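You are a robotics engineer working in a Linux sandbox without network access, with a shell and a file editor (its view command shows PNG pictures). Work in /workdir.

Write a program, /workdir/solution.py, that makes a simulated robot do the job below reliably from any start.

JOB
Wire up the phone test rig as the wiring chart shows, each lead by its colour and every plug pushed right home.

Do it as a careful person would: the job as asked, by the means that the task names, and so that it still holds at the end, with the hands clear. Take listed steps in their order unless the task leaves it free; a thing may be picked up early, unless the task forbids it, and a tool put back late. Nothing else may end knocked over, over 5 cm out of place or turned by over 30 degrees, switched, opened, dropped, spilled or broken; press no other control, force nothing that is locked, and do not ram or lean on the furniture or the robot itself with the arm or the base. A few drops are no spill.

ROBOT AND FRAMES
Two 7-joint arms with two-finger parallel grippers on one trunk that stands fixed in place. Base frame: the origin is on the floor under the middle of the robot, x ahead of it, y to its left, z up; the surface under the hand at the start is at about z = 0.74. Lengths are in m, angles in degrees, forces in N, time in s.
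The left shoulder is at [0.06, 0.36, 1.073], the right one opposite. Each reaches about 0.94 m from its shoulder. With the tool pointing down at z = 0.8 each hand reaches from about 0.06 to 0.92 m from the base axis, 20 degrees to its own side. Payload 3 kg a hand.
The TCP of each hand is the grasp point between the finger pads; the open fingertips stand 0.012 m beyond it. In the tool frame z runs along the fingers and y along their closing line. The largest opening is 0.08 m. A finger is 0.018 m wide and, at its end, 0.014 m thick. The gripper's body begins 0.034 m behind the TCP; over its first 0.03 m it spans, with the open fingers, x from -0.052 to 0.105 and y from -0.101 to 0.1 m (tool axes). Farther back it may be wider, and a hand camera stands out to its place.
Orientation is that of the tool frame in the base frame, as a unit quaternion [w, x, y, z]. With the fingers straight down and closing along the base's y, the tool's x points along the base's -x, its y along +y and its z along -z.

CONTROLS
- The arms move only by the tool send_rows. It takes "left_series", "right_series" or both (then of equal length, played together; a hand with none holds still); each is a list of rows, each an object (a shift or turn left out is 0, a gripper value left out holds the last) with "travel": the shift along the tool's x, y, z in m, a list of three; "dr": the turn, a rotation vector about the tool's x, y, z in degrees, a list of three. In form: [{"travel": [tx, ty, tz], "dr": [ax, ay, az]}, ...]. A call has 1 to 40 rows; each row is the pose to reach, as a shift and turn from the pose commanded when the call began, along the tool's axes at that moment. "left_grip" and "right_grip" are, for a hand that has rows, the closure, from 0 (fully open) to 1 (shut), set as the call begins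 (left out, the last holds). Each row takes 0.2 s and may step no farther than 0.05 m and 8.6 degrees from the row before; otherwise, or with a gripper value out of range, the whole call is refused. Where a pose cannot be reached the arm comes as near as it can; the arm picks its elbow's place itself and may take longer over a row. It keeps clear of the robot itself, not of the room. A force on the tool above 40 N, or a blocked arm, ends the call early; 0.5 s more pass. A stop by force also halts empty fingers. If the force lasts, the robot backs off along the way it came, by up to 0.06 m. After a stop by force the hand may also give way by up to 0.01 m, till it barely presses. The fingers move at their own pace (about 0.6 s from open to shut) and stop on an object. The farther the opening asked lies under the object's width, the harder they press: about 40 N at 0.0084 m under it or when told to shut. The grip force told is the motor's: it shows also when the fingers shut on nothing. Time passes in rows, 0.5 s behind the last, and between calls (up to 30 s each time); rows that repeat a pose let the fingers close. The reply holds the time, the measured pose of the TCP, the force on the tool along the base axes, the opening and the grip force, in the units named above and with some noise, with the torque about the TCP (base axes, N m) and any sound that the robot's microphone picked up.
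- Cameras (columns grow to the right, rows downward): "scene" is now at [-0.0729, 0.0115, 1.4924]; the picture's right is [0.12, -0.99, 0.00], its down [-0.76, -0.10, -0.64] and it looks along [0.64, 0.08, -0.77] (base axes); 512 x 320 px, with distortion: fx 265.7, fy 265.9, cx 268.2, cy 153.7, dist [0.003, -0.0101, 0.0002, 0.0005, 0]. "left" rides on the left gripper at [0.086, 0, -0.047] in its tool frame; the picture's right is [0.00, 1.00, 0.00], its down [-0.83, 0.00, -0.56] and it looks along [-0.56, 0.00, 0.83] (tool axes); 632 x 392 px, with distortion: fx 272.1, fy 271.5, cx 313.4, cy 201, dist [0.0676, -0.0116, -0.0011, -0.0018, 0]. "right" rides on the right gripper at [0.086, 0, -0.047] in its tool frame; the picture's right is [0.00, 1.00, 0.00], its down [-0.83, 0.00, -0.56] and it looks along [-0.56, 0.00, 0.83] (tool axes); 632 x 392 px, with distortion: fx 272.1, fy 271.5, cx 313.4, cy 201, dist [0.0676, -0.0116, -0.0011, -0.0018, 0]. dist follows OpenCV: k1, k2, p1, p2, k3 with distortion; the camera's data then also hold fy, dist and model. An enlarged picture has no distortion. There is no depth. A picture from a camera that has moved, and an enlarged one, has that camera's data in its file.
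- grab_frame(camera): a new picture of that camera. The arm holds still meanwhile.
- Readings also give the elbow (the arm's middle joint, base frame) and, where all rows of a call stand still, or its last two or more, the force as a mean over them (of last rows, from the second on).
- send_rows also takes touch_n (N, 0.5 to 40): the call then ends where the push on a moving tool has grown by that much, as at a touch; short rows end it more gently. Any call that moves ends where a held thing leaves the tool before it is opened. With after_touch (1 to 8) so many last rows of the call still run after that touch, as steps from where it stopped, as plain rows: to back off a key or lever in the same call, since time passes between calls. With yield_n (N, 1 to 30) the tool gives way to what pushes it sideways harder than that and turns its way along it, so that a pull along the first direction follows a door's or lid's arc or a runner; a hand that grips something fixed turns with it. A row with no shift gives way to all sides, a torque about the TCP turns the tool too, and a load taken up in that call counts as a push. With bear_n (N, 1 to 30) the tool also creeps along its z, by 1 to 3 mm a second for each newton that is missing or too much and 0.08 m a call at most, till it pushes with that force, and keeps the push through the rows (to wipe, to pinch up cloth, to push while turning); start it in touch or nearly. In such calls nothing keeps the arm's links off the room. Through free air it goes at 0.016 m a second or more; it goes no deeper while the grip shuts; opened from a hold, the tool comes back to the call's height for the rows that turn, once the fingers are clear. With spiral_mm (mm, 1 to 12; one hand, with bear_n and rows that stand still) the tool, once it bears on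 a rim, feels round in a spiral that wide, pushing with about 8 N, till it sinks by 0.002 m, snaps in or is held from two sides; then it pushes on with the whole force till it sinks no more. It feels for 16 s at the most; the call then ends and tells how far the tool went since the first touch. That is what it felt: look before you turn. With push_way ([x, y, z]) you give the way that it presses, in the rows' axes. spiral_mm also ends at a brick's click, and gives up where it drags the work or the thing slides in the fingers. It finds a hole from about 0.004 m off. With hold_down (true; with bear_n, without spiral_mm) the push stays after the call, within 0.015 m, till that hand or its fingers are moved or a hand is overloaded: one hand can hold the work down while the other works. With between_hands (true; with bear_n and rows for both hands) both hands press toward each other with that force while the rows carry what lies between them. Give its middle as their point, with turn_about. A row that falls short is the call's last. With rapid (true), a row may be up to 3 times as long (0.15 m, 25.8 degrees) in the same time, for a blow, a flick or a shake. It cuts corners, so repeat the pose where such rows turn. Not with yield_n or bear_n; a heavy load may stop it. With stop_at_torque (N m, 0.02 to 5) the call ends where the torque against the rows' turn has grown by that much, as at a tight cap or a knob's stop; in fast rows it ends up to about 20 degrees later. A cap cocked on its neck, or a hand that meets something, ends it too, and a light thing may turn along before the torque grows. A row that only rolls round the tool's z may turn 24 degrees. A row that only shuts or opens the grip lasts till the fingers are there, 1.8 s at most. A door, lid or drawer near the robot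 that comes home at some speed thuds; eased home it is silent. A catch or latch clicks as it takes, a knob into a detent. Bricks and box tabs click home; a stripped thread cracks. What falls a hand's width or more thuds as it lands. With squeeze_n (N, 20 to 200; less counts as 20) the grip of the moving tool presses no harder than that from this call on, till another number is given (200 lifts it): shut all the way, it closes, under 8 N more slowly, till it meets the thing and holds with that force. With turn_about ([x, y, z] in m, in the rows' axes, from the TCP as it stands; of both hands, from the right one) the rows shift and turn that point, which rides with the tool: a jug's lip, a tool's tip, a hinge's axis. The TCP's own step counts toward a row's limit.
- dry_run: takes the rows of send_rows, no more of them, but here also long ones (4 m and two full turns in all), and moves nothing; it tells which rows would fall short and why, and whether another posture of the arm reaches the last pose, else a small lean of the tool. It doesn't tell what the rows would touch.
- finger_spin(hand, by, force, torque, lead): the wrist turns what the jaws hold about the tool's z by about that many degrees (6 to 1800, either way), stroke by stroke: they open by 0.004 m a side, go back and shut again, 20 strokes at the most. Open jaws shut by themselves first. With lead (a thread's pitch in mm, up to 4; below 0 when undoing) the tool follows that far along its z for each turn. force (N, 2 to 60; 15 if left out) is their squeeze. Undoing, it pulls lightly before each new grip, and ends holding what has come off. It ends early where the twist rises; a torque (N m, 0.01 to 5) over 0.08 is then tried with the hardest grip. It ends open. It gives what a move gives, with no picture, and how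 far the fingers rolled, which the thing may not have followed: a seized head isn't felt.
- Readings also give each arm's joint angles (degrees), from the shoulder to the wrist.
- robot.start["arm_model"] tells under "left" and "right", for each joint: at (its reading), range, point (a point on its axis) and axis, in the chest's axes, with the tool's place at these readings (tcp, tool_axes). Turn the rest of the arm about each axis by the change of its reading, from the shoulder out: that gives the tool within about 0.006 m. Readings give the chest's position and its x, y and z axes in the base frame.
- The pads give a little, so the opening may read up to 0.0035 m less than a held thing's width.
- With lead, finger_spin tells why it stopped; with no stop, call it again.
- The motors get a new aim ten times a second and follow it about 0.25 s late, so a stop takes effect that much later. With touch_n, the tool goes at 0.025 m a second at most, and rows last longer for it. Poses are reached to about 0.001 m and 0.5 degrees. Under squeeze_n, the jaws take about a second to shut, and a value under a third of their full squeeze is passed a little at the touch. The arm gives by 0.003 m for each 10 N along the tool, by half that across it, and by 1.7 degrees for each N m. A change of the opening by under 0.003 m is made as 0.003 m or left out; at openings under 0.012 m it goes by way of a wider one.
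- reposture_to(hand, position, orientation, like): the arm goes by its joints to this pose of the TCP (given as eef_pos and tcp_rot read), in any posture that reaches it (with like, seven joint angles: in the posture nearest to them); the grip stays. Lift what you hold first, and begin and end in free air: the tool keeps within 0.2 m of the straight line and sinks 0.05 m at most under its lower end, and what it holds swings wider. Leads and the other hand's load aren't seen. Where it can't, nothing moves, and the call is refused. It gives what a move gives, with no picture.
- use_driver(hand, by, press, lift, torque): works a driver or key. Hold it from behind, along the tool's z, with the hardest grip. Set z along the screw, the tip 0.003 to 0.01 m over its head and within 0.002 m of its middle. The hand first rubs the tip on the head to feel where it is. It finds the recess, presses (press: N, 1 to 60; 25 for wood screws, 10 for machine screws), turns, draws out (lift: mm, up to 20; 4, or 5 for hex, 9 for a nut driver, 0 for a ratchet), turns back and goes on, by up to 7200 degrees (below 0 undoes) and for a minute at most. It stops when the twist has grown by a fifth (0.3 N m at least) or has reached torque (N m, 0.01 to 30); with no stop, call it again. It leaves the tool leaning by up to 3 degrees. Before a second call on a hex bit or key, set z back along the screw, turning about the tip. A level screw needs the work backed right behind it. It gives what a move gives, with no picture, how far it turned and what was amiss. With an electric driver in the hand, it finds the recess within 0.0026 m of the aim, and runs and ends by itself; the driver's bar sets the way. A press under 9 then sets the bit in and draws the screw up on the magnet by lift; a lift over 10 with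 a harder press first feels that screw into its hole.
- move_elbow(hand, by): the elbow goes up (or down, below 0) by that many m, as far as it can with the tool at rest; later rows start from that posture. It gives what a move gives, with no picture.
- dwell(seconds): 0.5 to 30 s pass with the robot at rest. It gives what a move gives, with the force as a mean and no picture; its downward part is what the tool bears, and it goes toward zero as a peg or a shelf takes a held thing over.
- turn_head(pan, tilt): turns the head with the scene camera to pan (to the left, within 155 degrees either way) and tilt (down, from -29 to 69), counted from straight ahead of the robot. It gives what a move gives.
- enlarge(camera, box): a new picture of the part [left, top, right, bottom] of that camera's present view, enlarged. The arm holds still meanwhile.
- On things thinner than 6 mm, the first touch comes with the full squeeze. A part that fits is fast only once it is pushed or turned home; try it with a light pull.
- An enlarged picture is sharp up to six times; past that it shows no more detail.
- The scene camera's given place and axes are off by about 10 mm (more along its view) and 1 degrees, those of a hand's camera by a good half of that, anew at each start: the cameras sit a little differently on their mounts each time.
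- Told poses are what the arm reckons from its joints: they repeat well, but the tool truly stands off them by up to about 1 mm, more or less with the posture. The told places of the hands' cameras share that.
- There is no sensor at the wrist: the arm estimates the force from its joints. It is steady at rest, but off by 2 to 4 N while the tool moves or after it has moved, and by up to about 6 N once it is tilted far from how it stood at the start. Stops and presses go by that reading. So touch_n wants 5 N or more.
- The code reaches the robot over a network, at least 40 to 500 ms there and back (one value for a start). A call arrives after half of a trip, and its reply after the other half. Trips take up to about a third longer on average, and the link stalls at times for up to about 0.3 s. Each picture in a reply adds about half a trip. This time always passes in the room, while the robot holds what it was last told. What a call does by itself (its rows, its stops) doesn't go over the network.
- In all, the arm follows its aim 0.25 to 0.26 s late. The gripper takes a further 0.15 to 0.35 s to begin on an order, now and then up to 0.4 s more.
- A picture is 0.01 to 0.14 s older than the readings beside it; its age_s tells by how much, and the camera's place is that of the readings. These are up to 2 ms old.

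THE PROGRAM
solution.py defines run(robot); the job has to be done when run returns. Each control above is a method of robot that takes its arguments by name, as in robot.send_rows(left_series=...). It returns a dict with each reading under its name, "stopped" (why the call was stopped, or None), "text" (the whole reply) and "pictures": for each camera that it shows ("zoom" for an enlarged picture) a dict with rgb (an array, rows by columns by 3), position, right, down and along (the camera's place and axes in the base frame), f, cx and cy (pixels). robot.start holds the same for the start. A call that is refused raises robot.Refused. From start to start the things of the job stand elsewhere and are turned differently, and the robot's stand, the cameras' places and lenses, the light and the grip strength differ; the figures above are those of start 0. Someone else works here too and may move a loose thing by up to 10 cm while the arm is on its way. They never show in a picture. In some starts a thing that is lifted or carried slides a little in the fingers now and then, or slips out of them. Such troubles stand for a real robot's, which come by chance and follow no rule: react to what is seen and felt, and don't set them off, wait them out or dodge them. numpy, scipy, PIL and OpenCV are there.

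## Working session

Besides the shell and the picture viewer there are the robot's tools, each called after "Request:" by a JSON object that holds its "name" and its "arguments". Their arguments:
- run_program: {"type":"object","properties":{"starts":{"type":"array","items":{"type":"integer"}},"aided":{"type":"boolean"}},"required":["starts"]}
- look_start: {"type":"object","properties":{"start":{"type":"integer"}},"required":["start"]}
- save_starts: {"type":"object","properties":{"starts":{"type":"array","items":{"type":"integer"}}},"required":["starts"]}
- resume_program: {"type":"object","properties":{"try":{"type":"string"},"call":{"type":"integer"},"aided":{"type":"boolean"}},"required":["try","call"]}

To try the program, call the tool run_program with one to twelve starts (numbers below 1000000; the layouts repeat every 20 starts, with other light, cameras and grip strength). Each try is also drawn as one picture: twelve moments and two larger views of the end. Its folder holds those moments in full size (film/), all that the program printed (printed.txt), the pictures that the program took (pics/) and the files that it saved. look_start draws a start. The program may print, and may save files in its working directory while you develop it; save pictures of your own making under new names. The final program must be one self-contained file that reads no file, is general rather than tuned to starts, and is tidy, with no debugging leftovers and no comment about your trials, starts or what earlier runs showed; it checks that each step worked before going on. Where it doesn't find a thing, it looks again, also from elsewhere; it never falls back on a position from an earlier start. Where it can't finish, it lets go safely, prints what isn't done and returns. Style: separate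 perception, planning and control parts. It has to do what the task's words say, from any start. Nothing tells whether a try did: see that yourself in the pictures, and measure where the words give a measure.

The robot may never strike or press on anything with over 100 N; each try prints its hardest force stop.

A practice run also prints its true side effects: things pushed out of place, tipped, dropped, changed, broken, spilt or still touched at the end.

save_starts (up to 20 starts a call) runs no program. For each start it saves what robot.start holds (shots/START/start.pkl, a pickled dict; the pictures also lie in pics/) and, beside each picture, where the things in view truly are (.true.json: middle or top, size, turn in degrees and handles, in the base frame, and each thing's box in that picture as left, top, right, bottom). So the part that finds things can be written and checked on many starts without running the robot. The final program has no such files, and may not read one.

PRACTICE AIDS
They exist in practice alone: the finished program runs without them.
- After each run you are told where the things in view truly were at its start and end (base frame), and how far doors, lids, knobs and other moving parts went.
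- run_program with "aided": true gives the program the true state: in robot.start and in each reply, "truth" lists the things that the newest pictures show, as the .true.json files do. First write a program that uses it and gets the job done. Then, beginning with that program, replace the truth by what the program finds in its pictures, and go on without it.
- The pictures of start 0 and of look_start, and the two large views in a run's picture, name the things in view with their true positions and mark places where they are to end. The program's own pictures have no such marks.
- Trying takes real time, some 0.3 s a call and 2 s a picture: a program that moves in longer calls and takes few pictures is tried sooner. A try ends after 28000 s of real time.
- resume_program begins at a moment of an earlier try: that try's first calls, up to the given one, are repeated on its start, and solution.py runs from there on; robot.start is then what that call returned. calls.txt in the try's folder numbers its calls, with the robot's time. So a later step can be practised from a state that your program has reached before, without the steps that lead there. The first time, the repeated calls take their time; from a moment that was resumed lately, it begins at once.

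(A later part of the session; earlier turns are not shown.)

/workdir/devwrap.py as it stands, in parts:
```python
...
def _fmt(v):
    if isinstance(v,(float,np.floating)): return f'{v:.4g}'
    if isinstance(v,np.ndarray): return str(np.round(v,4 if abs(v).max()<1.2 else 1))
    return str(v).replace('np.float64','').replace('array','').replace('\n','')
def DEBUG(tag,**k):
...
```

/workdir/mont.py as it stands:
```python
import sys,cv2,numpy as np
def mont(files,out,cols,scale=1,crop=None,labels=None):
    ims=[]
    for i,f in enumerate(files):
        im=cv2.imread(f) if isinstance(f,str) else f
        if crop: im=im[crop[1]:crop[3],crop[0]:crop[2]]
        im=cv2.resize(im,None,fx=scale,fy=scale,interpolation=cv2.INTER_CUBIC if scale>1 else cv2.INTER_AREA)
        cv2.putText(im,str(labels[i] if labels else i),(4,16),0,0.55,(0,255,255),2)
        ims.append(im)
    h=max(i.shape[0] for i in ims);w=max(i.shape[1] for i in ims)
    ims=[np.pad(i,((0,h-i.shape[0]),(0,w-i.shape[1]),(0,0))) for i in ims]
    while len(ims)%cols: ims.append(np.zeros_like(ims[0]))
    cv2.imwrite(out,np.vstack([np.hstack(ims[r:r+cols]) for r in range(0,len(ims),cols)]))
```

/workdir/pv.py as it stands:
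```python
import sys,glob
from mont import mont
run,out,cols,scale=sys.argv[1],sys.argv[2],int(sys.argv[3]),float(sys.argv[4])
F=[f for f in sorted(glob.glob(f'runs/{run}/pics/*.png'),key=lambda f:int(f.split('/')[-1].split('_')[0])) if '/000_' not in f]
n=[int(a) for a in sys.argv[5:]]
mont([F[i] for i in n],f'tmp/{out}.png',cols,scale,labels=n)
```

Request:
{"name": "run_program", "arguments": {"starts": [1,4,5,8,6,9,10,11,12,13], "aided": true}}

```text
start 1: the program ran to its end; ended at 1621 s after 842 calls; force stops 1, the hardest at 40 N; side effects: none; picture: runs/016_start1/film.png
truly, at the start (base frame, m): blue lead middle [0.532, 0.383, 0.742]; blue phone plug middle [0.637, 0.42, 0.744], turned -85.0 degrees; blue usb plug middle [0.641, 0.364, 0.744], turned -85.0 degrees; red lead middle [0.532, 0.165, 0.742]; red banana plug middle [0.643, 0.138, 0.745], turned -118.0 degrees; red banana plug middle [0.617, 0.088, 0.745], turned -118.0 degrees; black lead middle [0.505, 0.28, 0.742]; black banana plug middle [0.616, 0.252, 0.745], turned -119.0 degrees; black banana plug middle [0.59, 0.203, 0.745], turned -119.0 degrees; white lead middle [0.54, -0.012, 0.742]; white usb plug middle [0.64, 0.037, 0.744], turned -79.0 degrees; white phone plug middle [0.65, -0.018, 0.744], turned -79.0 degrees; yellow lead middle [0.489, -0.142, 0.743]; yellow usb plug middle [0.594, -0.173, 0.745], turned -120.0 degrees; yellow power plug middle [0.571, -0.222, 0.745], turned -121.0 degrees; green lead middle [0.545, -0.115, 0.743]
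truly, at the end (base frame, m): blue lead middle [0.585, 0.319, 0.759]; blue phone plug middle [0.691, 0.361, 0.776], turned -90.0 degrees; blue usb plug middle [0.691, 0.28, 0.776], turned -90.0 degrees; red lead middle [0.586, 0.183, 0.758]; red banana plug middle [0.693, 0.228, 0.776], turned -90.0 degrees; red banana plug middle [0.693, 0.122, 0.776], turned -90.0 degrees; black lead middle [0.595, 0.171, 0.763]; black banana plug middle [0.693, 0.186, 0.776], turned -90.0 degrees; black banana plug middle [0.692, 0.084, 0.776], turned -90.0 degrees; white lead middle [0.588, -0.025, 0.757]; white usb plug middle [0.691, 0.042, 0.776], turned -90.0 degrees; white phone plug middle [0.691, -0.087, 0.775], turned -90.0 degrees; yellow lead middle [0.562, -0.176, 0.762]; yellow usb plug middle [0.524, -0.161, 0.749], turned 160.0 degrees; yellow power plug middle [0.691, -0.221, 0.776], turned -91.0 degrees; green lead middle [0.604, -0.103, 0.774]
Going on from a new look: the right hand fell short (stopped in row 9 (right hand): the force on the tool changed by as much as was asked; the commanded pose now lies on the row's line, as far along as the tool got).
Going on from a new look: the right hand fell short (stopped in row 8 (right hand): the force on the tool changed by as much as was asked; the commanded pose now lies on the row's line, as far along as the tool got).
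Going on from a new look: the fingers didn't close on the yellow lead alone.
Going on from a new look: the right hand fell short (stopped in row 8 (right hand): the force on the tool changed by as much as was asked; the commanded pose now lies on the row's line, as far along as the tool got).
Going on from a new look: the right hand fell short (stopped in row 12 (right hand): the force on the tool changed by as much as was asked; the commanded pose now lies on the row's line, as far along as the tool got).
Going on from a new look: the fingers didn't close on the yellow lead alone.
Going on from a new look: the right hand fell short (stopped in row 8 (right hand): the force on the tool changed by as much as was asked; the commanded pose now lies on the row's line, as far along as the tool got).
Going on from a new look: the fingers didn't close on the yellow lead alone.
Going on from a new look: the fingers didn't close on the yellow lead alone.
Going on from a new look: the fingers didn't close on the yellow lead alone.
Not plugged in: meter USB B.

start 4: the program ran to its end; ended at 1564 s after 839 calls; force stops 0; side effects: none; picture: runs/016_start4/film.png
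truly, at the start (base frame, m): blue lead middle [0.492, 0.331, 0.742]; blue phone plug middle [0.599, 0.36, 0.744], turned -89.0 degrees; blue usb plug middle [0.6, 0.304, 0.744], turned -89.0 degrees; red lead middle [0.407, 0.077, 0.742]; red banana plug middle [0.519, 0.101, 0.745], turned -92.0 degrees; red banana plug middle [0.517, 0.045, 0.745], turned -92.0 degrees; black lead middle [0.434, 0.232, 0.742]; black banana plug middle [0.549, 0.233, 0.745], turned -104.0 degrees; black banana plug middle [0.536, 0.179, 0.745], turned -104.0 degrees; white lead middle [0.539, 0.036, 0.742]; white usb plug middle [0.614, 0.105, 0.744], turned -119.0 degrees; white phone plug middle [0.587, 0.056, 0.744], turned -119.0 degrees; yellow lead middle [0.389, -0.221, 0.742]; yellow usb plug middle [0.477, -0.153, 0.744], turned -67.0 degrees; yellow power plug middle [0.5, -0.204, 0.745], turned -67.0 degrees; green lead middle [0.518, -0.226, 0.743]
truly, at the end (base frame, m): blue lead middle [0.535, 0.269, 0.76]; blue phone plug middle [0.641, 0.311, 0.776], turned -89.0 degrees; blue usb plug middle [0.641, 0.23, 0.776], turned -91.0 degrees; red lead middle [0.536, 0.126, 0.759]; red banana plug middle [0.643, 0.178, 0.776], turned -90.0 degrees; red banana plug middle [0.643, 0.072, 0.776], turned -90.0 degrees; black lead middle [0.536, 0.091, 0.759]; black banana plug middle [0.643, 0.136, 0.776], turned -90.0 degrees; black banana plug middle [0.643, 0.034, 0.776], turned -90.0 degrees; white lead middle [0.554, -0.109, 0.761]; white usb plug middle [0.641, -0.008, 0.776], turned -90.0 degrees; white phone plug middle [0.641, -0.137, 0.776], turned -91.0 degrees; yellow lead middle [0.549, -0.164, 0.758]; yellow usb plug middle [0.641, -0.048, 0.776], turned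 -90.0 degrees; yellow power plug middle [0.64, -0.271, 0.776], turned -90.0 degrees; green lead middle [0.61, -0.189, 0.851]
Going on from a new look: the left hand fell short (stopped in row 15 (left hand): the force on the tool changed by as much as was asked; the commanded pose now lies on the row's line, as far along as the tool got).
Going on from a new look: a cable holds the right hand.
Going on from a new look: a cable holds the right hand.
Going on from a new look: a cable holds the right hand.
Going on from a new look: a cable holds the right hand.
Going on from a new look: the left hand fell short (stopped in row 2 (left hand): the force on the tool changed by as much as was asked; the commanded pose now lies on the row's line, as far along as the tool got).
Going on from a new look: the left hand fell short (stopped in row 10 (left hand): the force on the tool changed by as much as was asked; the commanded pose now lies on the row's line, as far along as the tool got).
Going on from a new look: the left hand fell short (stopped in row 7 (left hand): the force on the tool changed by as much as was asked; the commanded pose now lies on the row's line, as far along as the tool got).
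Going on from a new look: the left hand fell short (stopped in row 9 (left hand): the force on the tool changed by as much as was asked; the commanded pose now lies on the row's line, as far along as the tool got).
Going on from a new look: the fingers didn't close on the black lead alone.
Going on from a new look: the fingers didn't close on the black lead alone.
Going on from a new look: the black lead can't be reached.
Going on from a new look: the fingers didn't close on the black lead alone.
Going on from a new look: the fingers didn't close on the black lead alone.
Going on from a new look: the fingers didn't close on the black lead alone.
Going on from a new look: the black lead can't be reached.
Going on from a new look: the fingers didn't close on the black lead alone.
Going on from a new look: the fingers didn't close on the black lead alone.
Going on from a new look: the black lead can't be reached.
Going on from a new look: the fingers didn't close on the black lead alone.
Going on from a new look: the fingers didn't close on the black lead alone.
Going on from a new look: the fingers didn't close on the black lead alone.
Going on from a new look: the fingers didn't close on the black lead alone.
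Going on from a new look: the fingers didn't close on the black lead alone.
Going on from a new look: the fingers didn't close on the black lead alone.
Not plugged in: meter IN-.

start 5: the program ran to its end; ended at 1483 s after 806 calls; force stops 3, the hardest at 40 N; side effects: none; picture: runs/016_start5/film.png
truly, at the start (base frame, m): blue lead middle [0.353, 0.27, 0.743]; blue phone plug middle [0.441, 0.331, 0.744], turned -70.0 degrees; blue usb plug middle [0.47, 0.271, 0.744], turned -80.0 degrees; red lead middle [0.393, 0.093, 0.742]; red banana plug middle [0.489, 0.156, 0.745], turned -71.0 degrees; red banana plug middle [0.507, 0.102, 0.745], turned -71.0 degrees; black lead middle [0.442, 0.26, 0.742]; black banana plug middle [0.557, 0.275, 0.745], turned -95.0 degrees; black banana plug middle [0.55, 0.219, 0.745], turned -95.0 degrees; white lead middle [0.35, -0.001, 0.743]; white usb plug middle [0.456, 0.031, 0.744], turned -86.0 degrees; white phone plug middle [0.457, -0.01, 0.745], turned -82.0 degrees; yellow lead middle [0.391, -0.218, 0.742]; yellow usb plug middle [0.501, -0.197, 0.744], turned -94.0 degrees; yellow power plug middle [0.498, -0.252, 0.745], turned -94.0 degrees; green lead middle [0.426, -0.06, 0.742]
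truly, at the end (base frame, m): blue lead middle [0.453, 0.316, 0.756]; blue phone plug middle [0.591, 0.361, 0.776], turned -90.0 degrees; blue usb plug middle [0.48, 0.186, 0.751], turned -148.0 degrees; red lead middle [0.486, 0.164, 0.758]; red banana plug middle [0.593, 0.228, 0.776], turned -90.0 degrees; red banana plug middle [0.593, 0.122, 0.776], turned -90.0 degrees; black lead middle [0.487, 0.15, 0.757]; black banana plug middle [0.593, 0.186, 0.776], turned -90.0 degrees; black banana plug middle [0.593, 0.084, 0.776], turned -90.0 degrees; white lead middle [0.49, -0.048, 0.756]; white usb plug middle [0.59, 0.041, 0.776], turned -86.0 degrees; white phone plug middle [0.588, -0.09, 0.773], turned -81.0 degrees; yellow lead middle [0.497, -0.107, 0.762]; yellow usb plug middle [0.59, 0.001, 0.776], turned -86.0 degrees; yellow power plug middle [0.591, -0.221, 0.776], turned -91.0 degrees; green lead middle [0.488, -0.137, 0.763]
s on the row's line, as far along as the tool got).
Going on from a new look: the right hand fell short (stopped in row 9 (right hand): the force on the tool changed by as much as was asked; the commanded pose now lies on the row's line, as far along as the tool got).
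Going on from a new look: the right hand fell short (stopped in row 10 (right hand): the force on the tool changed by as much as was asked; the commanded pose now lies on the row's line, as far along as the tool got).
Going on from a new look: the right hand fell short (stopped in row 10 (right hand): the force on the tool changed by as much as was asked; the commanded pose now lies on the row's line, as far along as the tool got).
Going on from a new look: the right hand fell short (stopped in row 10 (right hand): the force on the tool changed by as much as was asked; the commanded pose now lies on the row's line, as far along as the tool got).
Going on from a new look: the fingers didn't close on the blue lead alone.
Going on from a new look: the fingers didn't close on the blue lead alone.
Going on from a new look: the right hand fell short (stopped in row 7 (right hand): the force on the tool changed by as much as was asked; the commanded pose now lies on the row's line, as far along as the tool got).
Going on from a new look: the fingers didn't close on the blue lead alone.
Going on from a new look: the fingers didn't close on the blue lead alone.
Going on from a new look: the right hand fell short (stopped in row 9 (right hand): the force on the tool changed by as much as was asked; the commanded pose now lies on the row's line, as far along as the tool got).
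Going on from a new look: the fingers didn't close on the blue lead alone.
Going on from a new look: the left hand fell short (stopped in row 8 (left hand): the force on the tool changed by as much as was asked; the commanded pose now lies on the row's line, as far along as the tool got).
Going on from a new look: the fingers didn't close on the blue lead alone.
Going on from a new look: the fingers didn't close on the blue lead alone.
Going on from a new look: the fingers didn't close on the blue lead alone.
Going on from a new look: the fingers didn't close on the blue lead alone.
Going on from a new look: the fingers didn't close on the blue lead alone.
Going on from a new look: the fingers didn't close on the blue lead alone.
Going on from a new look: the fingers didn't close on the blue lead alone.
Not plugged in: supply USB.

start 8: the program ran to its end; ended at 998 s after 489 calls; force stops 0; side effects: none; picture: runs/016_start8/film.png
truly, at the start (base frame, m): blue lead middle [0.481, 0.343, 0.742]; blue phone plug middle [0.589, 0.319, 0.744], turned -117.0 degrees; blue usb plug middle [0.564, 0.269, 0.744], turned -117.0 degrees; red lead middle [0.45, 0.023, 0.742]; red banana plug middle [0.563, 0.042, 0.745], turned -95.0 degrees; red banana plug middle [0.559, -0.014, 0.745], turned -95.0 degrees; black lead middle [0.406, 0.125, 0.742]; black banana plug middle [0.515, 0.16, 0.745], turned -86.0 degrees; black banana plug middle [0.519, 0.104, 0.745], turned -86.0 degrees; white lead middle [0.374, -0.086, 0.742]; white usb plug middle [0.467, -0.025, 0.744], turned -72.0 degrees; white phone plug middle [0.484, -0.079, 0.744], turned -72.0 degrees; yellow lead middle [0.446, -0.308, 0.742]; yellow usb plug middle [0.558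, -0.31, 0.744], turned -105.0 degrees; yellow power plug middle [0.544, -0.364, 0.745], turned -105.0 degrees; green lead middle [0.322, -0.214, 0.742]
truly, at the end (base frame, m): blue lead middle [0.485, 0.219, 0.759]; blue phone plug middle [0.591, 0.261, 0.776], turned -90.0 degrees; blue usb plug middle [0.591, 0.18, 0.776], turned -90.0 degrees; red lead middle [0.487, 0.059, 0.759]; red banana plug middle [0.593, 0.128, 0.776], turned -90.0 degrees; red banana plug middle [0.593, 0.022, 0.776], turned -90.0 degrees; black lead middle [0.484, 0.041, 0.76]; black banana plug middle [0.592, 0.086, 0.777], turned -90.0 degrees; black banana plug middle [0.593, -0.016, 0.776], turned -90.0 degrees; white lead middle [0.488, -0.123, 0.759]; white usb plug middle [0.591, -0.058, 0.776], turned -90.0 degrees; white phone plug middle [0.591, -0.187, 0.776], turned -90.0 degrees; yellow lead middle [0.499, -0.209, 0.759]; yellow usb plug middle [0.591, -0.098, 0.776], turned -90.0 degrees; yellow power plug middle [0.591, -0.321, 0.776], turned -91.0 degrees; green lead middle [0.485, -0.25, 0.758]
All twelve plugs are home.

start 6: the program ran to its end; ended at 808 s after 503 calls; force stops 0; side effects: none; picture: runs/016_start6/film.png
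truly, at the start (base frame, m): blue lead middle [0.508, 0.323, 0.742]; blue phone plug middle [0.605, 0.378, 0.744], turned -75.0 degrees; blue usb plug middle [0.62, 0.324, 0.744], turned -75.0 degrees; red lead middle [0.476, 0.004, 0.743]; red banana plug middle [0.551, 0.089, 0.745], turned -58.0 degrees; red banana plug middle [0.587, 0.041, 0.745], turned -61.0 degrees; black lead middle [0.42, 0.172, 0.742]; black banana plug middle [0.53, 0.204, 0.745], turned -88.0 degrees; black banana plug middle [0.532, 0.148, 0.745], turned -88.0 degrees; white lead middle [0.484, -0.026, 0.744]; white usb plug middle [0.597, -0.017, 0.745], turned -98.0 degrees; white phone plug middle [0.584, -0.071, 0.744], turned -100.0 degrees; yellow lead middle [0.34, -0.285, 0.741]; yellow usb plug middle [0.434, -0.225, 0.744], turned -72.0 degrees; yellow power plug middle [0.452, -0.277, 0.745], turned -72.0 degrees; green lead middle [0.38, -0.152, 0.742]
truly, at the end (base frame, m): blue lead middle [0.535, 0.269, 0.761]; blue phone plug middle [0.641, 0.311, 0.777], turned -89.0 degrees; blue usb plug middle [0.64, 0.23, 0.777], turned -91.0 degrees; red lead middle [0.537, 0.108, 0.757]; red banana plug middle [0.642, 0.178, 0.776], turned -90.0 degrees; red banana plug middle [0.642, 0.072, 0.776], turned -89.0 degrees; black lead middle [0.534, 0.085, 0.759]; black banana plug middle [0.642, 0.136, 0.776], turned -90.0 degrees; black banana plug middle [0.642, 0.034, 0.776], turned -90.0 degrees; white lead middle [0.538, -0.066, 0.759]; white usb plug middle [0.641, -0.008, 0.776], turned -90.0 degrees; white phone plug middle [0.641, -0.137, 0.776], turned -90.0 degrees; yellow lead middle [0.549, -0.158, 0.761]; yellow usb plug middle [0.641, -0.048, 0.776], turned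 -90.0 degrees; yellow power plug middle [0.642, -0.271, 0.776], turned -91.0 degrees; green lead middle [0.544, -0.169, 0.761]
All twelve plugs are home.

start 9: the program ran to its end; ended at 1175 s after 705 calls; force stops 0; side effects: none; picture: runs/016_start9/film.png
truly, at the start (base frame, m): blue lead middle [0.421, 0.249, 0.742]; blue phone plug middle [0.525, 0.288, 0.744], turned -84.0 degrees; blue usb plug middle [0.531, 0.232, 0.744], turned -84.0 degrees; red lead middle [0.46, 0.078, 0.742]; red banana plug middle [0.575, 0.086, 0.745], turned -100.0 degrees; red banana plug middle [0.564, 0.031, 0.745], turned -100.0 degrees; black lead middle [0.379, 0.14, 0.742]; black banana plug middle [0.482, 0.19, 0.745], turned -78.0 degrees; black banana plug middle [0.494, 0.135, 0.745], turned -79.0 degrees; white lead middle [0.359, -0.129, 0.742]; white usb plug middle [0.442, -0.055, 0.744], turned -63.0 degrees; white phone plug middle [0.468, -0.105, 0.744], turned -63.0 degrees; yellow lead middle [0.357, -0.319, 0.743]; yellow usb plug middle [0.448, -0.255, 0.745], turned -69.0 degrees; yellow power plug middle [0.469, -0.306, 0.745], turned -69.0 degrees; green lead middle [0.469, -0.249, 0.742]
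truly, at the end (base frame, m): blue lead middle [0.485, 0.219, 0.759]; blue phone plug middle [0.591, 0.261, 0.776], turned -90.0 degrees; blue usb plug middle [0.591, 0.18, 0.776], turned -90.0 degrees; red lead middle [0.485, 0.065, 0.759]; red banana plug middle [0.592, 0.128, 0.776], turned -90.0 degrees; red banana plug middle [0.592, 0.022, 0.776], turned -90.0 degrees; black lead middle [0.485, 0.048, 0.759]; black banana plug middle [0.593, 0.086, 0.776], turned -90.0 degrees; black banana plug middle [0.592, -0.016, 0.776], turned -90.0 degrees; white lead middle [0.488, -0.126, 0.758]; white usb plug middle [0.591, -0.058, 0.776], turned -89.0 degrees; white phone plug middle [0.59, -0.187, 0.776], turned -92.0 degrees; yellow lead middle [0.497, -0.214, 0.761]; yellow usb plug middle [0.59, -0.099, 0.776], turned -86.0 degrees; yellow power plug middle [0.591, -0.321, 0.776], turned -91.0 degrees; green lead middle [0.487, -0.235, 0.756]
Going on from a new look: the green plug sits badly in the fingers.
Going on from a new look: the green plug sits badly in the fingers.
Going on from a new look: the green plug sits badly in the fingers.
Going on from a new look: the right hand fell short (stopped in row 8 (right hand): the force on the tool changed by as much as was asked; the commanded pose now lies on the row's line, as far along as the tool got).
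Going on from a new look: the right hand fell short (stopped in row 8 (right hand): the force on the tool changed by as much as was asked; the commanded pose now lies on the row's line, as far along as the tool got).
Going on from a new look: the right hand fell short (stopped in row 8 (right hand): the force on the tool changed by as much as was asked; the commanded pose now lies on the row's line, as far along as the tool got).
Going on from a new look: the right hand fell short (stopped in row 8 (right hand): the force on the tool changed by as much as was asked; the commanded pose now lies on the row's line, as far along as the tool got).
All twelve plugs are home.

start 10: the program ran to its end; ended at 2010 s after 833 calls; force stops 0; side effects: none; picture: runs/016_start10/film.png
truly, at the start (base frame, m): blue lead middle [0.376, 0.188, 0.742]; blue phone plug middle [0.486, 0.204, 0.744], turned -96.0 degrees; blue usb plug middle [0.48, 0.149, 0.744], turned -96.0 degrees; red lead middle [0.415, -0.139, 0.743]; red banana plug middle [0.498, -0.061, 0.745], turned -66.0 degrees; red banana plug middle [0.526, -0.11, 0.745], turned -61.0 degrees; black lead middle [0.411, 0.079, 0.742]; black banana plug middle [0.525, 0.091, 0.745], turned -98.0 degrees; black banana plug middle [0.517, 0.036, 0.745], turned -98.0 degrees; white lead middle [0.334, -0.164, 0.743]; white usb plug middle [0.439, -0.128, 0.745], turned -86.0 degrees; white phone plug middle [0.442, -0.175, 0.745], turned -82.0 degrees; yellow lead middle [0.439, -0.399, 0.743]; yellow usb plug middle [0.545, -0.401, 0.744], turned -105.0 degrees; yellow power plug middle [0.541, -0.458, 0.745], turned -108.0 degrees; green lead middle [0.398, -0.334, 0.743]
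truly, at the end (base frame, m): blue lead middle [0.485, 0.119, 0.759]; blue phone plug middle [0.591, 0.161, 0.776], turned -90.0 degrees; blue usb plug middle [0.591, 0.08, 0.776], turned -90.0 degrees; red lead middle [0.507, -0.075, 0.762]; red banana plug middle [0.592, 0.028, 0.776], turned -90.0 degrees; red banana plug middle [0.593, -0.078, 0.776], turned -90.0 degrees; black lead middle [0.51, -0.121, 0.766]; black banana plug middle [0.592, -0.015, 0.776], turned -88.0 degrees; black banana plug middle [0.592, -0.116, 0.776], turned -90.0 degrees; white lead middle [0.488, -0.198, 0.759]; white usb plug middle [0.509, -0.084, 0.752], turned 6.0 degrees; white phone plug middle [0.589, -0.287, 0.776], turned -89.0 degrees; yellow lead middle [0.514, -0.328, 0.77]; yellow usb plug middle [0.591, -0.198, 0.776], turned -88.0 degrees; yellow power plug middle [0.592, -0.421, 0.776], turned -90.0 degrees; green lead middle [0.499, -0.321, 0.761]
 the tool got).
Going on from a new look: the right hand fell short (stopped in row 2 (right hand): the force on the tool changed by as much as was asked; the commanded pose now lies on the row's line, as far along as the tool got).
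Going on from a new look: the right hand fell short (stopped in row 2 (right hand): the force on the tool changed by as much as was asked; the commanded pose now lies on the row's line, as far along as the tool got).
Going on from a new look: the right hand fell short (stopped in row 2 (right hand): the force on the tool changed by as much as was asked; the commanded pose now lies on the row's line, as far along as the tool got).
Going on from a new look: the right hand fell short (stopped in row 2 (right hand): the force on the tool changed by as much as was asked; the commanded pose now lies on the row's line, as far along as the tool got).
Going on from a new look: the right hand fell short (stopped in row 2 (right hand): the force on the tool changed by as much as was asked; the commanded pose now lies on the row's line, as far along as the tool got).
Going on from a new look: the right hand fell short (stopped in row 2 (right hand): the force on the tool changed by as much as was asked; the commanded pose now lies on the row's line, as far along as the tool got).
Going on from a new look: the right hand fell short (stopped in row 2 (right hand): the force on the tool changed by as much as was asked; the commanded pose now lies on the row's line, as far along as the tool got).
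Going on from a new look: the white plug is no longer where it was.
Going on from a new look: the right hand fell short (stopped in row 2 (right hand): the force on the tool changed by as much as was asked; the commanded pose now lies on the row's line, as far along as the tool got).
Going on from a new look: the right hand fell short (stopped in row 2 (right hand): the force on the tool changed by as much as was asked; the commanded pose now lies on the row's line, as far along as the tool got).
Going on from a new look: the right hand fell short (stopped in row 2 (right hand): the force on the tool changed by as much as was asked; the commanded pose now lies on the row's line, as far along as the tool got).
Going on from a new look: the right hand fell short (stopped in row 2 (right hand): the force on the tool changed by as much as was asked; the commanded pose now lies on the row's line, as far along as the tool got).
Not plugged in: meter USB A.

start 11: the program ran to its end; ended at 742 s after 462 calls; force stops 0; side effects: none; picture: runs/016_start11/film.png
truly, at the start (base frame, m): blue lead middle [0.402, 0.317, 0.742]; blue phone plug middle [0.512, 0.336, 0.744], turned -95.0 degrees; blue usb plug middle [0.508, 0.28, 0.744], turned -95.0 degrees; red lead middle [0.425, 0.105, 0.744]; red banana plug middle [0.54, 0.099, 0.746], turned -108.0 degrees; red banana plug middle [0.521, 0.04, 0.745], turned -109.0 degrees; black lead middle [0.462, 0.133, 0.742]; black banana plug middle [0.542, 0.215, 0.745], turned -58.0 degrees; black banana plug middle [0.572, 0.168, 0.745], turned -57.0 degrees; white lead middle [0.401, -0.061, 0.742]; white usb plug middle [0.504, -0.019, 0.744], turned -82.0 degrees; white phone plug middle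 [0.511, -0.074, 0.744], turned -82.0 degrees; yellow lead middle [0.408, -0.268, 0.742]; yellow usb plug middle [0.504, -0.212, 0.744], turned -74.0 degrees; yellow power plug middle [0.52, -0.266, 0.745], turned -74.0 degrees; green lead middle [0.503, -0.168, 0.742]
truly, at the end (base frame, m): blue lead middle [0.535, 0.273, 0.759]; blue phone plug middle [0.641, 0.311, 0.776], turned -90.0 degrees; blue usb plug middle [0.641, 0.23, 0.776], turned -90.0 degrees; red lead middle [0.533, 0.125, 0.758]; red banana plug middle [0.642, 0.178, 0.776], turned -90.0 degrees; red banana plug middle [0.642, 0.072, 0.776], turned -90.0 degrees; black lead middle [0.534, 0.084, 0.76]; black banana plug middle [0.643, 0.136, 0.776], turned -90.0 degrees; black banana plug middle [0.643, 0.034, 0.776], turned -90.0 degrees; white lead middle [0.538, -0.072, 0.758]; white usb plug middle [0.641, -0.008, 0.776], turned -90.0 degrees; white phone plug middle [0.641, -0.137, 0.776], turned -90.0 degrees; yellow lead middle [0.548, -0.159, 0.763]; yellow usb plug middle [0.641, -0.048, 0.776], turned -89.0 degrees; yellow power plug middle [0.642, -0.271, 0.776], turned -91.0 degrees; green lead middle [0.54, -0.174, 0.759]
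All twelve plugs are home.

start 12: the program ran to its end; ended at 1717 s after 783 calls; force stops 4, the hardest at 40 N; side effects: none; picture: runs/016_start12/film.png
truly, at the start (base frame, m): blue lead middle [0.541, 0.23, 0.742]; blue phone plug middle [0.639, 0.282, 0.744], turned -77.0 degrees; blue usb plug middle [0.652, 0.228, 0.744], turned -77.0 degrees; red lead middle [0.547, 0.071, 0.742]; red banana plug middle [0.662, 0.05, 0.745], turned -119.0 degrees; red banana plug middle [0.635, 0.0, 0.745], turned -119.0 degrees; black lead middle [0.491, 0.155, 0.742]; black banana plug middle [0.606, 0.15, 0.745], turned -106.0 degrees; black banana plug middle [0.59, 0.097, 0.745], turned -106.0 degrees; white lead middle [0.517, -0.062, 0.742]; white usb plug middle [0.628, -0.055, 0.744], turned -101.0 degrees; white phone plug middle [0.617, -0.11, 0.744], turned -101.0 degrees; yellow lead middle [0.513, -0.293, 0.742]; yellow usb plug middle [0.625, -0.305, 0.744], turned -110.0 degrees; yellow power plug middle [0.606, -0.358, 0.745], turned -110.0 degrees; green lead middle [0.523, -0.172, 0.742]
truly, at the end (base frame, m): blue lead middle [0.585, 0.222, 0.759]; blue phone plug middle [0.691, 0.261, 0.776], turned -90.0 degrees; blue usb plug middle [0.691, 0.18, 0.776], turned -90.0 degrees; red lead middle [0.584, 0.071, 0.759]; red banana plug middle [0.693, 0.128, 0.776], turned -90.0 degrees; red banana plug middle [0.692, 0.022, 0.776], turned -90.0 degrees; black lead middle [0.602, 0.079, 0.782]; black banana plug middle [0.692, 0.086, 0.776], turned -90.0 degrees; black banana plug middle [0.692, -0.016, 0.776], turned -90.0 degrees; white lead middle [0.59, -0.114, 0.757]; white usb plug middle [0.691, -0.058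, 0.776], turned -90.0 degrees; white phone plug middle [0.69, -0.186, 0.776], turned -92.0 degrees; yellow lead middle [0.533, -0.313, 0.762]; yellow usb plug middle [0.509, -0.204, 0.751], turned -95.0 degrees; yellow power plug middle [0.692, -0.321, 0.776], turned -90.0 degrees; green lead middle [0.584, -0.246, 0.758]
m a new look: a cable holds the left hand.
Going on from a new look: the fingers didn't close on the red lead alone.
Going on from a new look: the right hand fell short (stopped in row 8 (right hand): the force on the tool changed by as much as was asked; the commanded pose now lies on the row's line, as far along as the tool got).
Going on from a new look: a cable holds the left hand.
Going on from a new look: the fingers didn't close on the yellow lead alone.
Going on from a new look: the fingers didn't close on the yellow lead alone.
Going on from a new look: the right hand fell short (stopped in row 8 (right hand): the force on the tool passed its limit at 40 N (the readings are from after the stop); the commanded pose is now the measured one).
Going on from a new look: the fingers didn't close on the yellow lead alone.
Going on from a new look: the fingers didn't close on the yellow lead alone.
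Going on from a new look: the fingers didn't close on the yellow lead alone.
Going on from a new look: the right hand fell short (stopped in row 8 (right hand): the force on the tool changed by as much as was asked; the commanded pose now lies on the row's line, as far along as the tool got).
Going on from a new look: the fingers didn't close on the yellow lead alone.
Going on from a new look: the fingers didn't close on the yellow lead alone.
Going on from a new look: the fingers didn't close on the yellow lead alone.
Going on from a new look: the fingers didn't close on the yellow lead alone.
Going on from a new look: the fingers didn't close on the yellow lead alone.
Going on from a new look: the right hand fell short (stopped in row 8 (right hand): the force on the tool passed its limit at 40 N (the readings are from after the stop); the commanded pose is now the measured one).
Going on from a new look: the right hand fell short (stopped in row 8 (right hand): the force on the tool passed its limit at 40 N (the readings are from after the stop); the commanded pose is now the measured one).
Going on from a new look: the fingers didn't close on the yellow lead alone.
Going on from a new look: the right hand fell short (stopped in row 8 (right hand): the force on the tool passed its limit at 40 N (the readings are from after the stop); the commanded pose is now the measured one).
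Going on from a new look: the fingers didn't close on the yellow lead alone.
Going on from a new look: the fingers didn't close on the yellow lead alone.
Not plugged in: meter USB B.

start 13: the program ran to its end; ended at 976 s after 509 calls; force stops 1, the hardest at 40 N; side effects: return label tipped; return label was pushed out of place; picture: runs/016_start13/film.png
truly, at the start (base frame, m): blue lead middle [0.506, 0.363, 0.742]; blue phone plug middle [0.61, 0.402, 0.744], turned -84.0 degrees; blue usb plug middle [0.616, 0.346, 0.744], turned -84.0 degrees; red lead middle [0.464, 0.105, 0.744]; red banana plug middle [0.576, 0.109, 0.745], turned -99.0 degrees; red banana plug middle [0.567, 0.054, 0.745], turned -99.0 degrees; black lead middle [0.471, 0.182, 0.742]; black banana plug middle [0.572, 0.237, 0.745], turned -76.0 degrees; black banana plug middle [0.586, 0.182, 0.745], turned -76.0 degrees; white lead middle [0.388, 0.085, 0.742]; white usb plug middle [0.499, 0.075, 0.744], turned -110.0 degrees; white phone plug middle [0.48, 0.023, 0.744], turned -110.0 degrees; yellow lead middle [0.433, -0.28, 0.742]; yellow usb plug middle [0.531, -0.227, 0.744], turned -76.0 degrees; yellow power plug middle [0.545, -0.281, 0.745], turned -76.0 degrees; green lead middle [0.393, -0.107, 0.742]
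truly, at the end (base frame, m): blue lead middle [0.535, 0.268, 0.759]; blue phone plug middle [0.641, 0.311, 0.776], turned -90.0 degrees; blue usb plug middle [0.641, 0.23, 0.776], turned -90.0 degrees; red lead middle [0.554, 0.082, 0.761]; red banana plug middle [0.643, 0.178, 0.776], turned -90.0 degrees; red banana plug middle [0.643, 0.072, 0.776], turned -90.0 degrees; black lead middle [0.534, 0.083, 0.759]; black banana plug middle [0.642, 0.136, 0.776], turned -90.0 degrees; black banana plug middle [0.643, 0.034, 0.776], turned -90.0 degrees; white lead middle [0.542, -0.051, 0.758]; white usb plug middle [0.641, -0.008, 0.776], turned -91.0 degrees; white phone plug middle [0.641, -0.137, 0.776], turned -91.0 degrees; yellow lead middle [0.549, -0.156, 0.761]; yellow usb plug middle [0.641, -0.048, 0.777], turned -90.0 degrees; yellow power plug middle [0.641, -0.271, 0.776], turned -91.0 degrees; green lead middle [0.545, -0.168, 0.763]
Going on from a new look: the left hand fell short (stopped in row 8 (left hand): the force on the tool passed its limit at 40 N (the readings are from after the stop); the commanded pose is now the measured one).
All twelve plugs are home.
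```

```bash
cd /workdir; cat > p2.py <<'EOF'
import sys,re
# very short: one token per step
for run in sys.argv[2:]:
    out=[];n=0
    for l in open(f'runs/{run}/out.txt'):
        m=re.search(r'^(\d+)s c(\d+) p(\d+) +(\S+)',l)
        if not m: continue
        if m[4]=='STEP':
            n+=1
            if n>int(sys.argv[1]): break
            k=re.search(r'k=(\d+)',l)[1]; g=[float(x) for x in re.findall(r'\((-?[\d.]+)\)',l)]
            if 'shift=None' in l: out.append(f' {k}'+(f'(cl{g[5]:.0f},p{m[3]})' if g and g[5]>=20 else ''))
            else: out.append(f' S{k}(p{m[3]},r{g[2]*1000:.0f}'+(f',cl{g[5]:.0f}' if g[5]>=20 else '')+')')
        elif m[4]=='MISHAP':
            w=l.split('what=')[1]; out.append('!'+next((b for a,b in(('limit','LIMIT'),('as much','stop'),('reach','reach'),('close on','grip'),('badly','bad'),('slipped','slip'),('longer','gone'),('holds','HOLD'),("wasn't",'lost'),('find','miss')) if a in w),'?'))
        elif m[4]=='hooked' and out[-1]!='^': out.append('^')
        elif m[4]=='>>' and 'pop' in l: out.append('POP')
    print(run[4:],''.join(out))
EOF
python3 p2.py 19 016_start{1,4,5,8,6,9,10,11,12,13}
```

```text
start1  4 5 3 1 0 6 11 10 8 S7(p108,r157)^ S7(p113,r125)^ S7(p118,r17) S2(p126,r47) S2(p130,r167) S2(p134,r47) S9(p141,r157) S9(p146,r61) S9(p151,r17) 9
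start4  10 7 9 8 6 5 2 1 4 S3(p116,r161,cl70)!stop S3(p121,r79) 0 S3(p132,r127,cl32) S11(p138,r132) S11(p142,r76)^!HOLD^!HOLD^!HOLD^!HOLD S11(p146,r17) 11 S3(p158,r127) S3(p162,r127)!stop
start5  0 4 5 2 3 6 10 8 S11(p101,r44) 11 S7(p114,r109)!LIMIT S7(p119,r109) S7(p124,r45) S1(p130,r63) S1(p134,r69)!grip S1(p138,r61)!grip S1(p142,r61)!grip S7(p148,r53) S7(p152,r85)
start8  1 7 11 10 9 2 4 8 6 S5(p119,r127) S5(p125,r47) S5(p131,r17) 5 S3(p145,r47) 3 S0(p156,r91) 0
start6  1 4 5 2 3 0 10 9 11 8 S6(p114,r141) S6(p119,r109) S6(p124,r85) S6(p129,r17) S6(p135,r45) S7(p140,r45) 7 S6(p151,r17) 6
start9  5 2 3 1 0 4 10 8 6 S11(p106,r76) S11(p112,r92) S11(p118,r44) 11 S7(p131,r45) 7 S9(p142,r47) S9(p146,r45) S9(p150,r21) 9!bad
start10  4 5 2 3 1 0 7 11 S10(p98,r55) S9(p105,r117) 10 9 S8(p127,r43)!stop 8 S6(p139,r47)^ S6(p143,r101)!stop S6(p147,r109)!stop S6(p151,r79,cl29)!stop S6(p155,r71)!stop
start11  0 4 5 2 3 1 6 11 8 S7(p106,r69) 7 S10(p119,r45) 10 S9(p130,r149)^ S9(p134,r101) S9(p138,r21) 9
start12  4 0 6 10 9 8 11 S7(p93,r149) S7(p97,r109) S7(p101,r101) 5 3 S1(p125,r45) 1 S2(p136,r153,cl310)!stop S2(p140,r47,cl231)^ S2(p144,r79)^!HOLD S2(p148,r87)!grip S7(p154,r61)
start13  10 9 11 8 6 4 5 2 3 S1(p115,r63) 1 S0(p126,r45)!LIMIT S0(p130,r45) S0(p134,r21) 0 S7(p146,r77) S7(p150,r85) S7(p154,r17) 7
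```

```bash
cd /workdir && for r in 1 4 10 11; do grep -m2 hooked runs/016_start$r/out.txt | cut -c1-90; done; python3 t25.py 016_start1:108,7:113,7 016_start4:142,11 016_start10:139,6 016_start11:130,9 016_start13:126,0 | grep -v far; python3 pv.py 016_start13 b 2 0.8 126 128; python3 -c "
import cv2,numpy as np
a=cv2.imread('tmp/a.png'); a=np.vstack([a[:250],a[341:591]]); b=cv2.imread('tmp/b.png'); b=np.pad(b,((0,0),(0,a.shape[1]-b.shape[1]),(0,0)))
cv2.imwrite('tmp/a.png',np.vstack([a,b]))"; grep -A6 'p126 STEP' runs/016_start13/out.txt | sed 's/np.float64//g' | cut -c1-150; grep 'survey side=left' runs/016_start13/out.txt | tail -2 | cut -c1-150
```

```text
492s c315 p108 hooked at=[ 0.502  -0.134   0.8808] f=[ 5.3 -2.6 -3.3]
526s c330 p113 hooked at=[ 0.488  -0.1416  0.9271] f=[ 4.6 -1.6 -5.9]
665s c418 p142 hooked at=[ 0.4756 -0.2025  0.8246] f=[ 2.6  1.1 -4.2]
668s c420 p142 hooked at=[ 0.4849 -0.2031  0.8527] f=[ 1.4 -0.9 -2. ]
914s c422 p139 hooked at=[ 0.5084 -0.1645  0.8799] f=[ 0.7  2.1 -5.8]
918s c424 p139 hooked at=[ 0.5095 -0.1566  0.8786] f=[-0.7 -1.  -2.6]
629s c393 p130 hooked at=[ 0.4575 -0.1018  0.8777] f=[ 0.3  0.7 -1. ]
108 7 handy False [45.29   0.     0.157  0.004  0.013  0.    67.044] [ 0.4977 -0.1309  0.7537]
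113 7 handy False [19.707  0.     0.125  0.004  0.013  0.    55.   ] [ 0.4847 -0.1411  0.7537]
142 11 handy False [-45.305   0.      0.076   0.004   0.013   1.     38.046] [ 0.4685 -0.202   0.7537]
139 6 handy False [46.673  0.     0.101  0.004  0.013 45.    91.251] [ 0.4541 -0.175   0.7537]
130 9 handy False [30.855  0.     0.149  0.004  0.013  0.    64.   ] [ 0.4547 -0.0995  0.7537]
126 0 handy True [26.529 20.     0.02   0.013  0.022  0.     6.   ] None
667s c368 p126 STEP k=0 shift=[0.5298 0.3752 0.7553] grasp=((29.529), (12.0), (0.045), (0.004), (0.013), (0.0), (28.6))
674s c370 p126   >> stopped=stopped in row 8 (left hand): the force on the tool passed its limit at 40 N (the readings are from after the stop); the c
674s c370 p126 MISHAP what=the left hand fell short (stopped in row 8 (left hand): the force on the tool passed its limit at 40 N (the readings are fr
687s c375 p128 plug colour=blue kind=phone at=[0.6243 0.4049] yaw=26.33 q=0.8885 coarse=0.86
687s c375 p128 survey side=left loose=[0, 7] awkward={0, 7} bulky=[([-0.079,  0.434,  0.494])]
687s c375 p128 costs c=[1.6 inf inf inf inf inf inf 1.7 inf inf inf inf]
691s c378 p130 close d=[-0.4653  0.1363  0.    ] yaw=-0.1477 q=0.9089 was=0.8885
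754s c401 p137 survey side=left loose=[0, 7] awkward={7} bulky=[([-0.079,  0.433,  0.494])]
799s c423 p142 survey side=left loose=[7] awkward={7} bulky=[([-0.079,  0.434,  0.494])]
```

View /workdir/tmp/a.png

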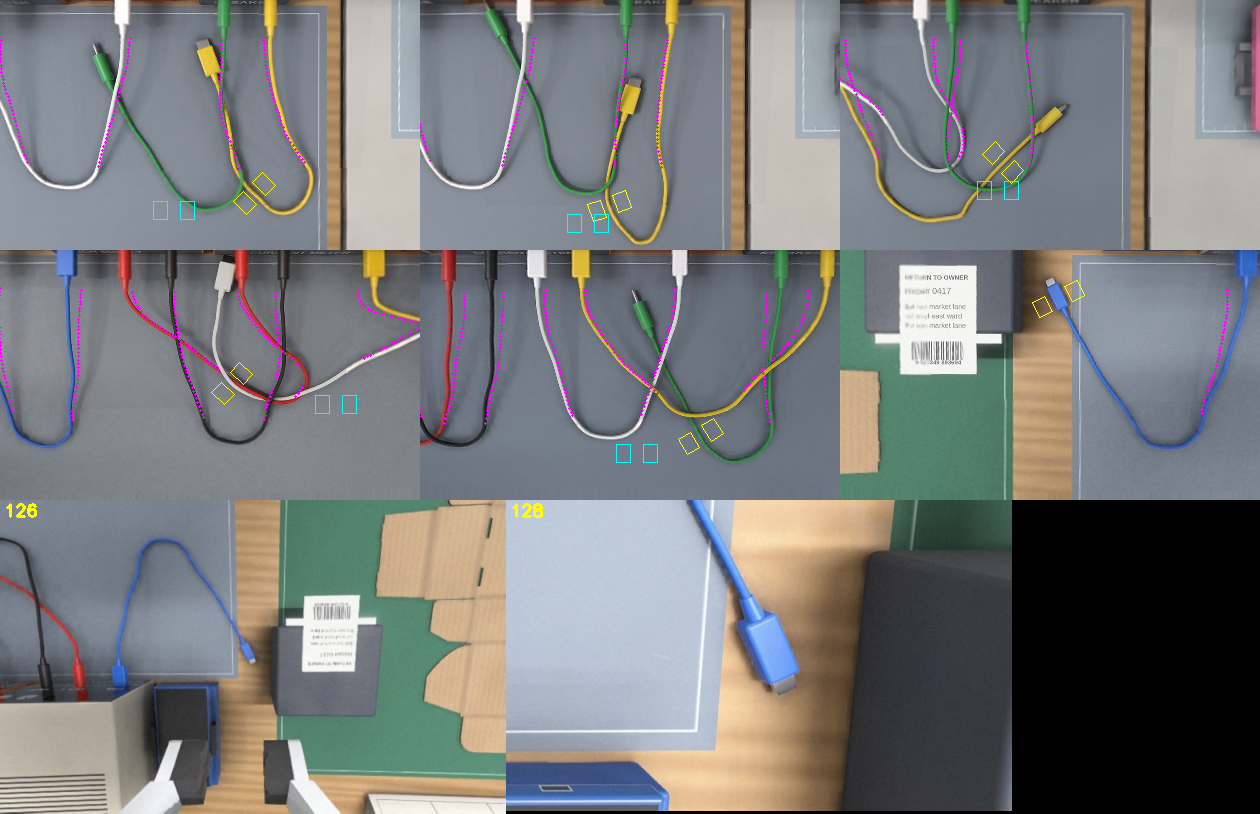

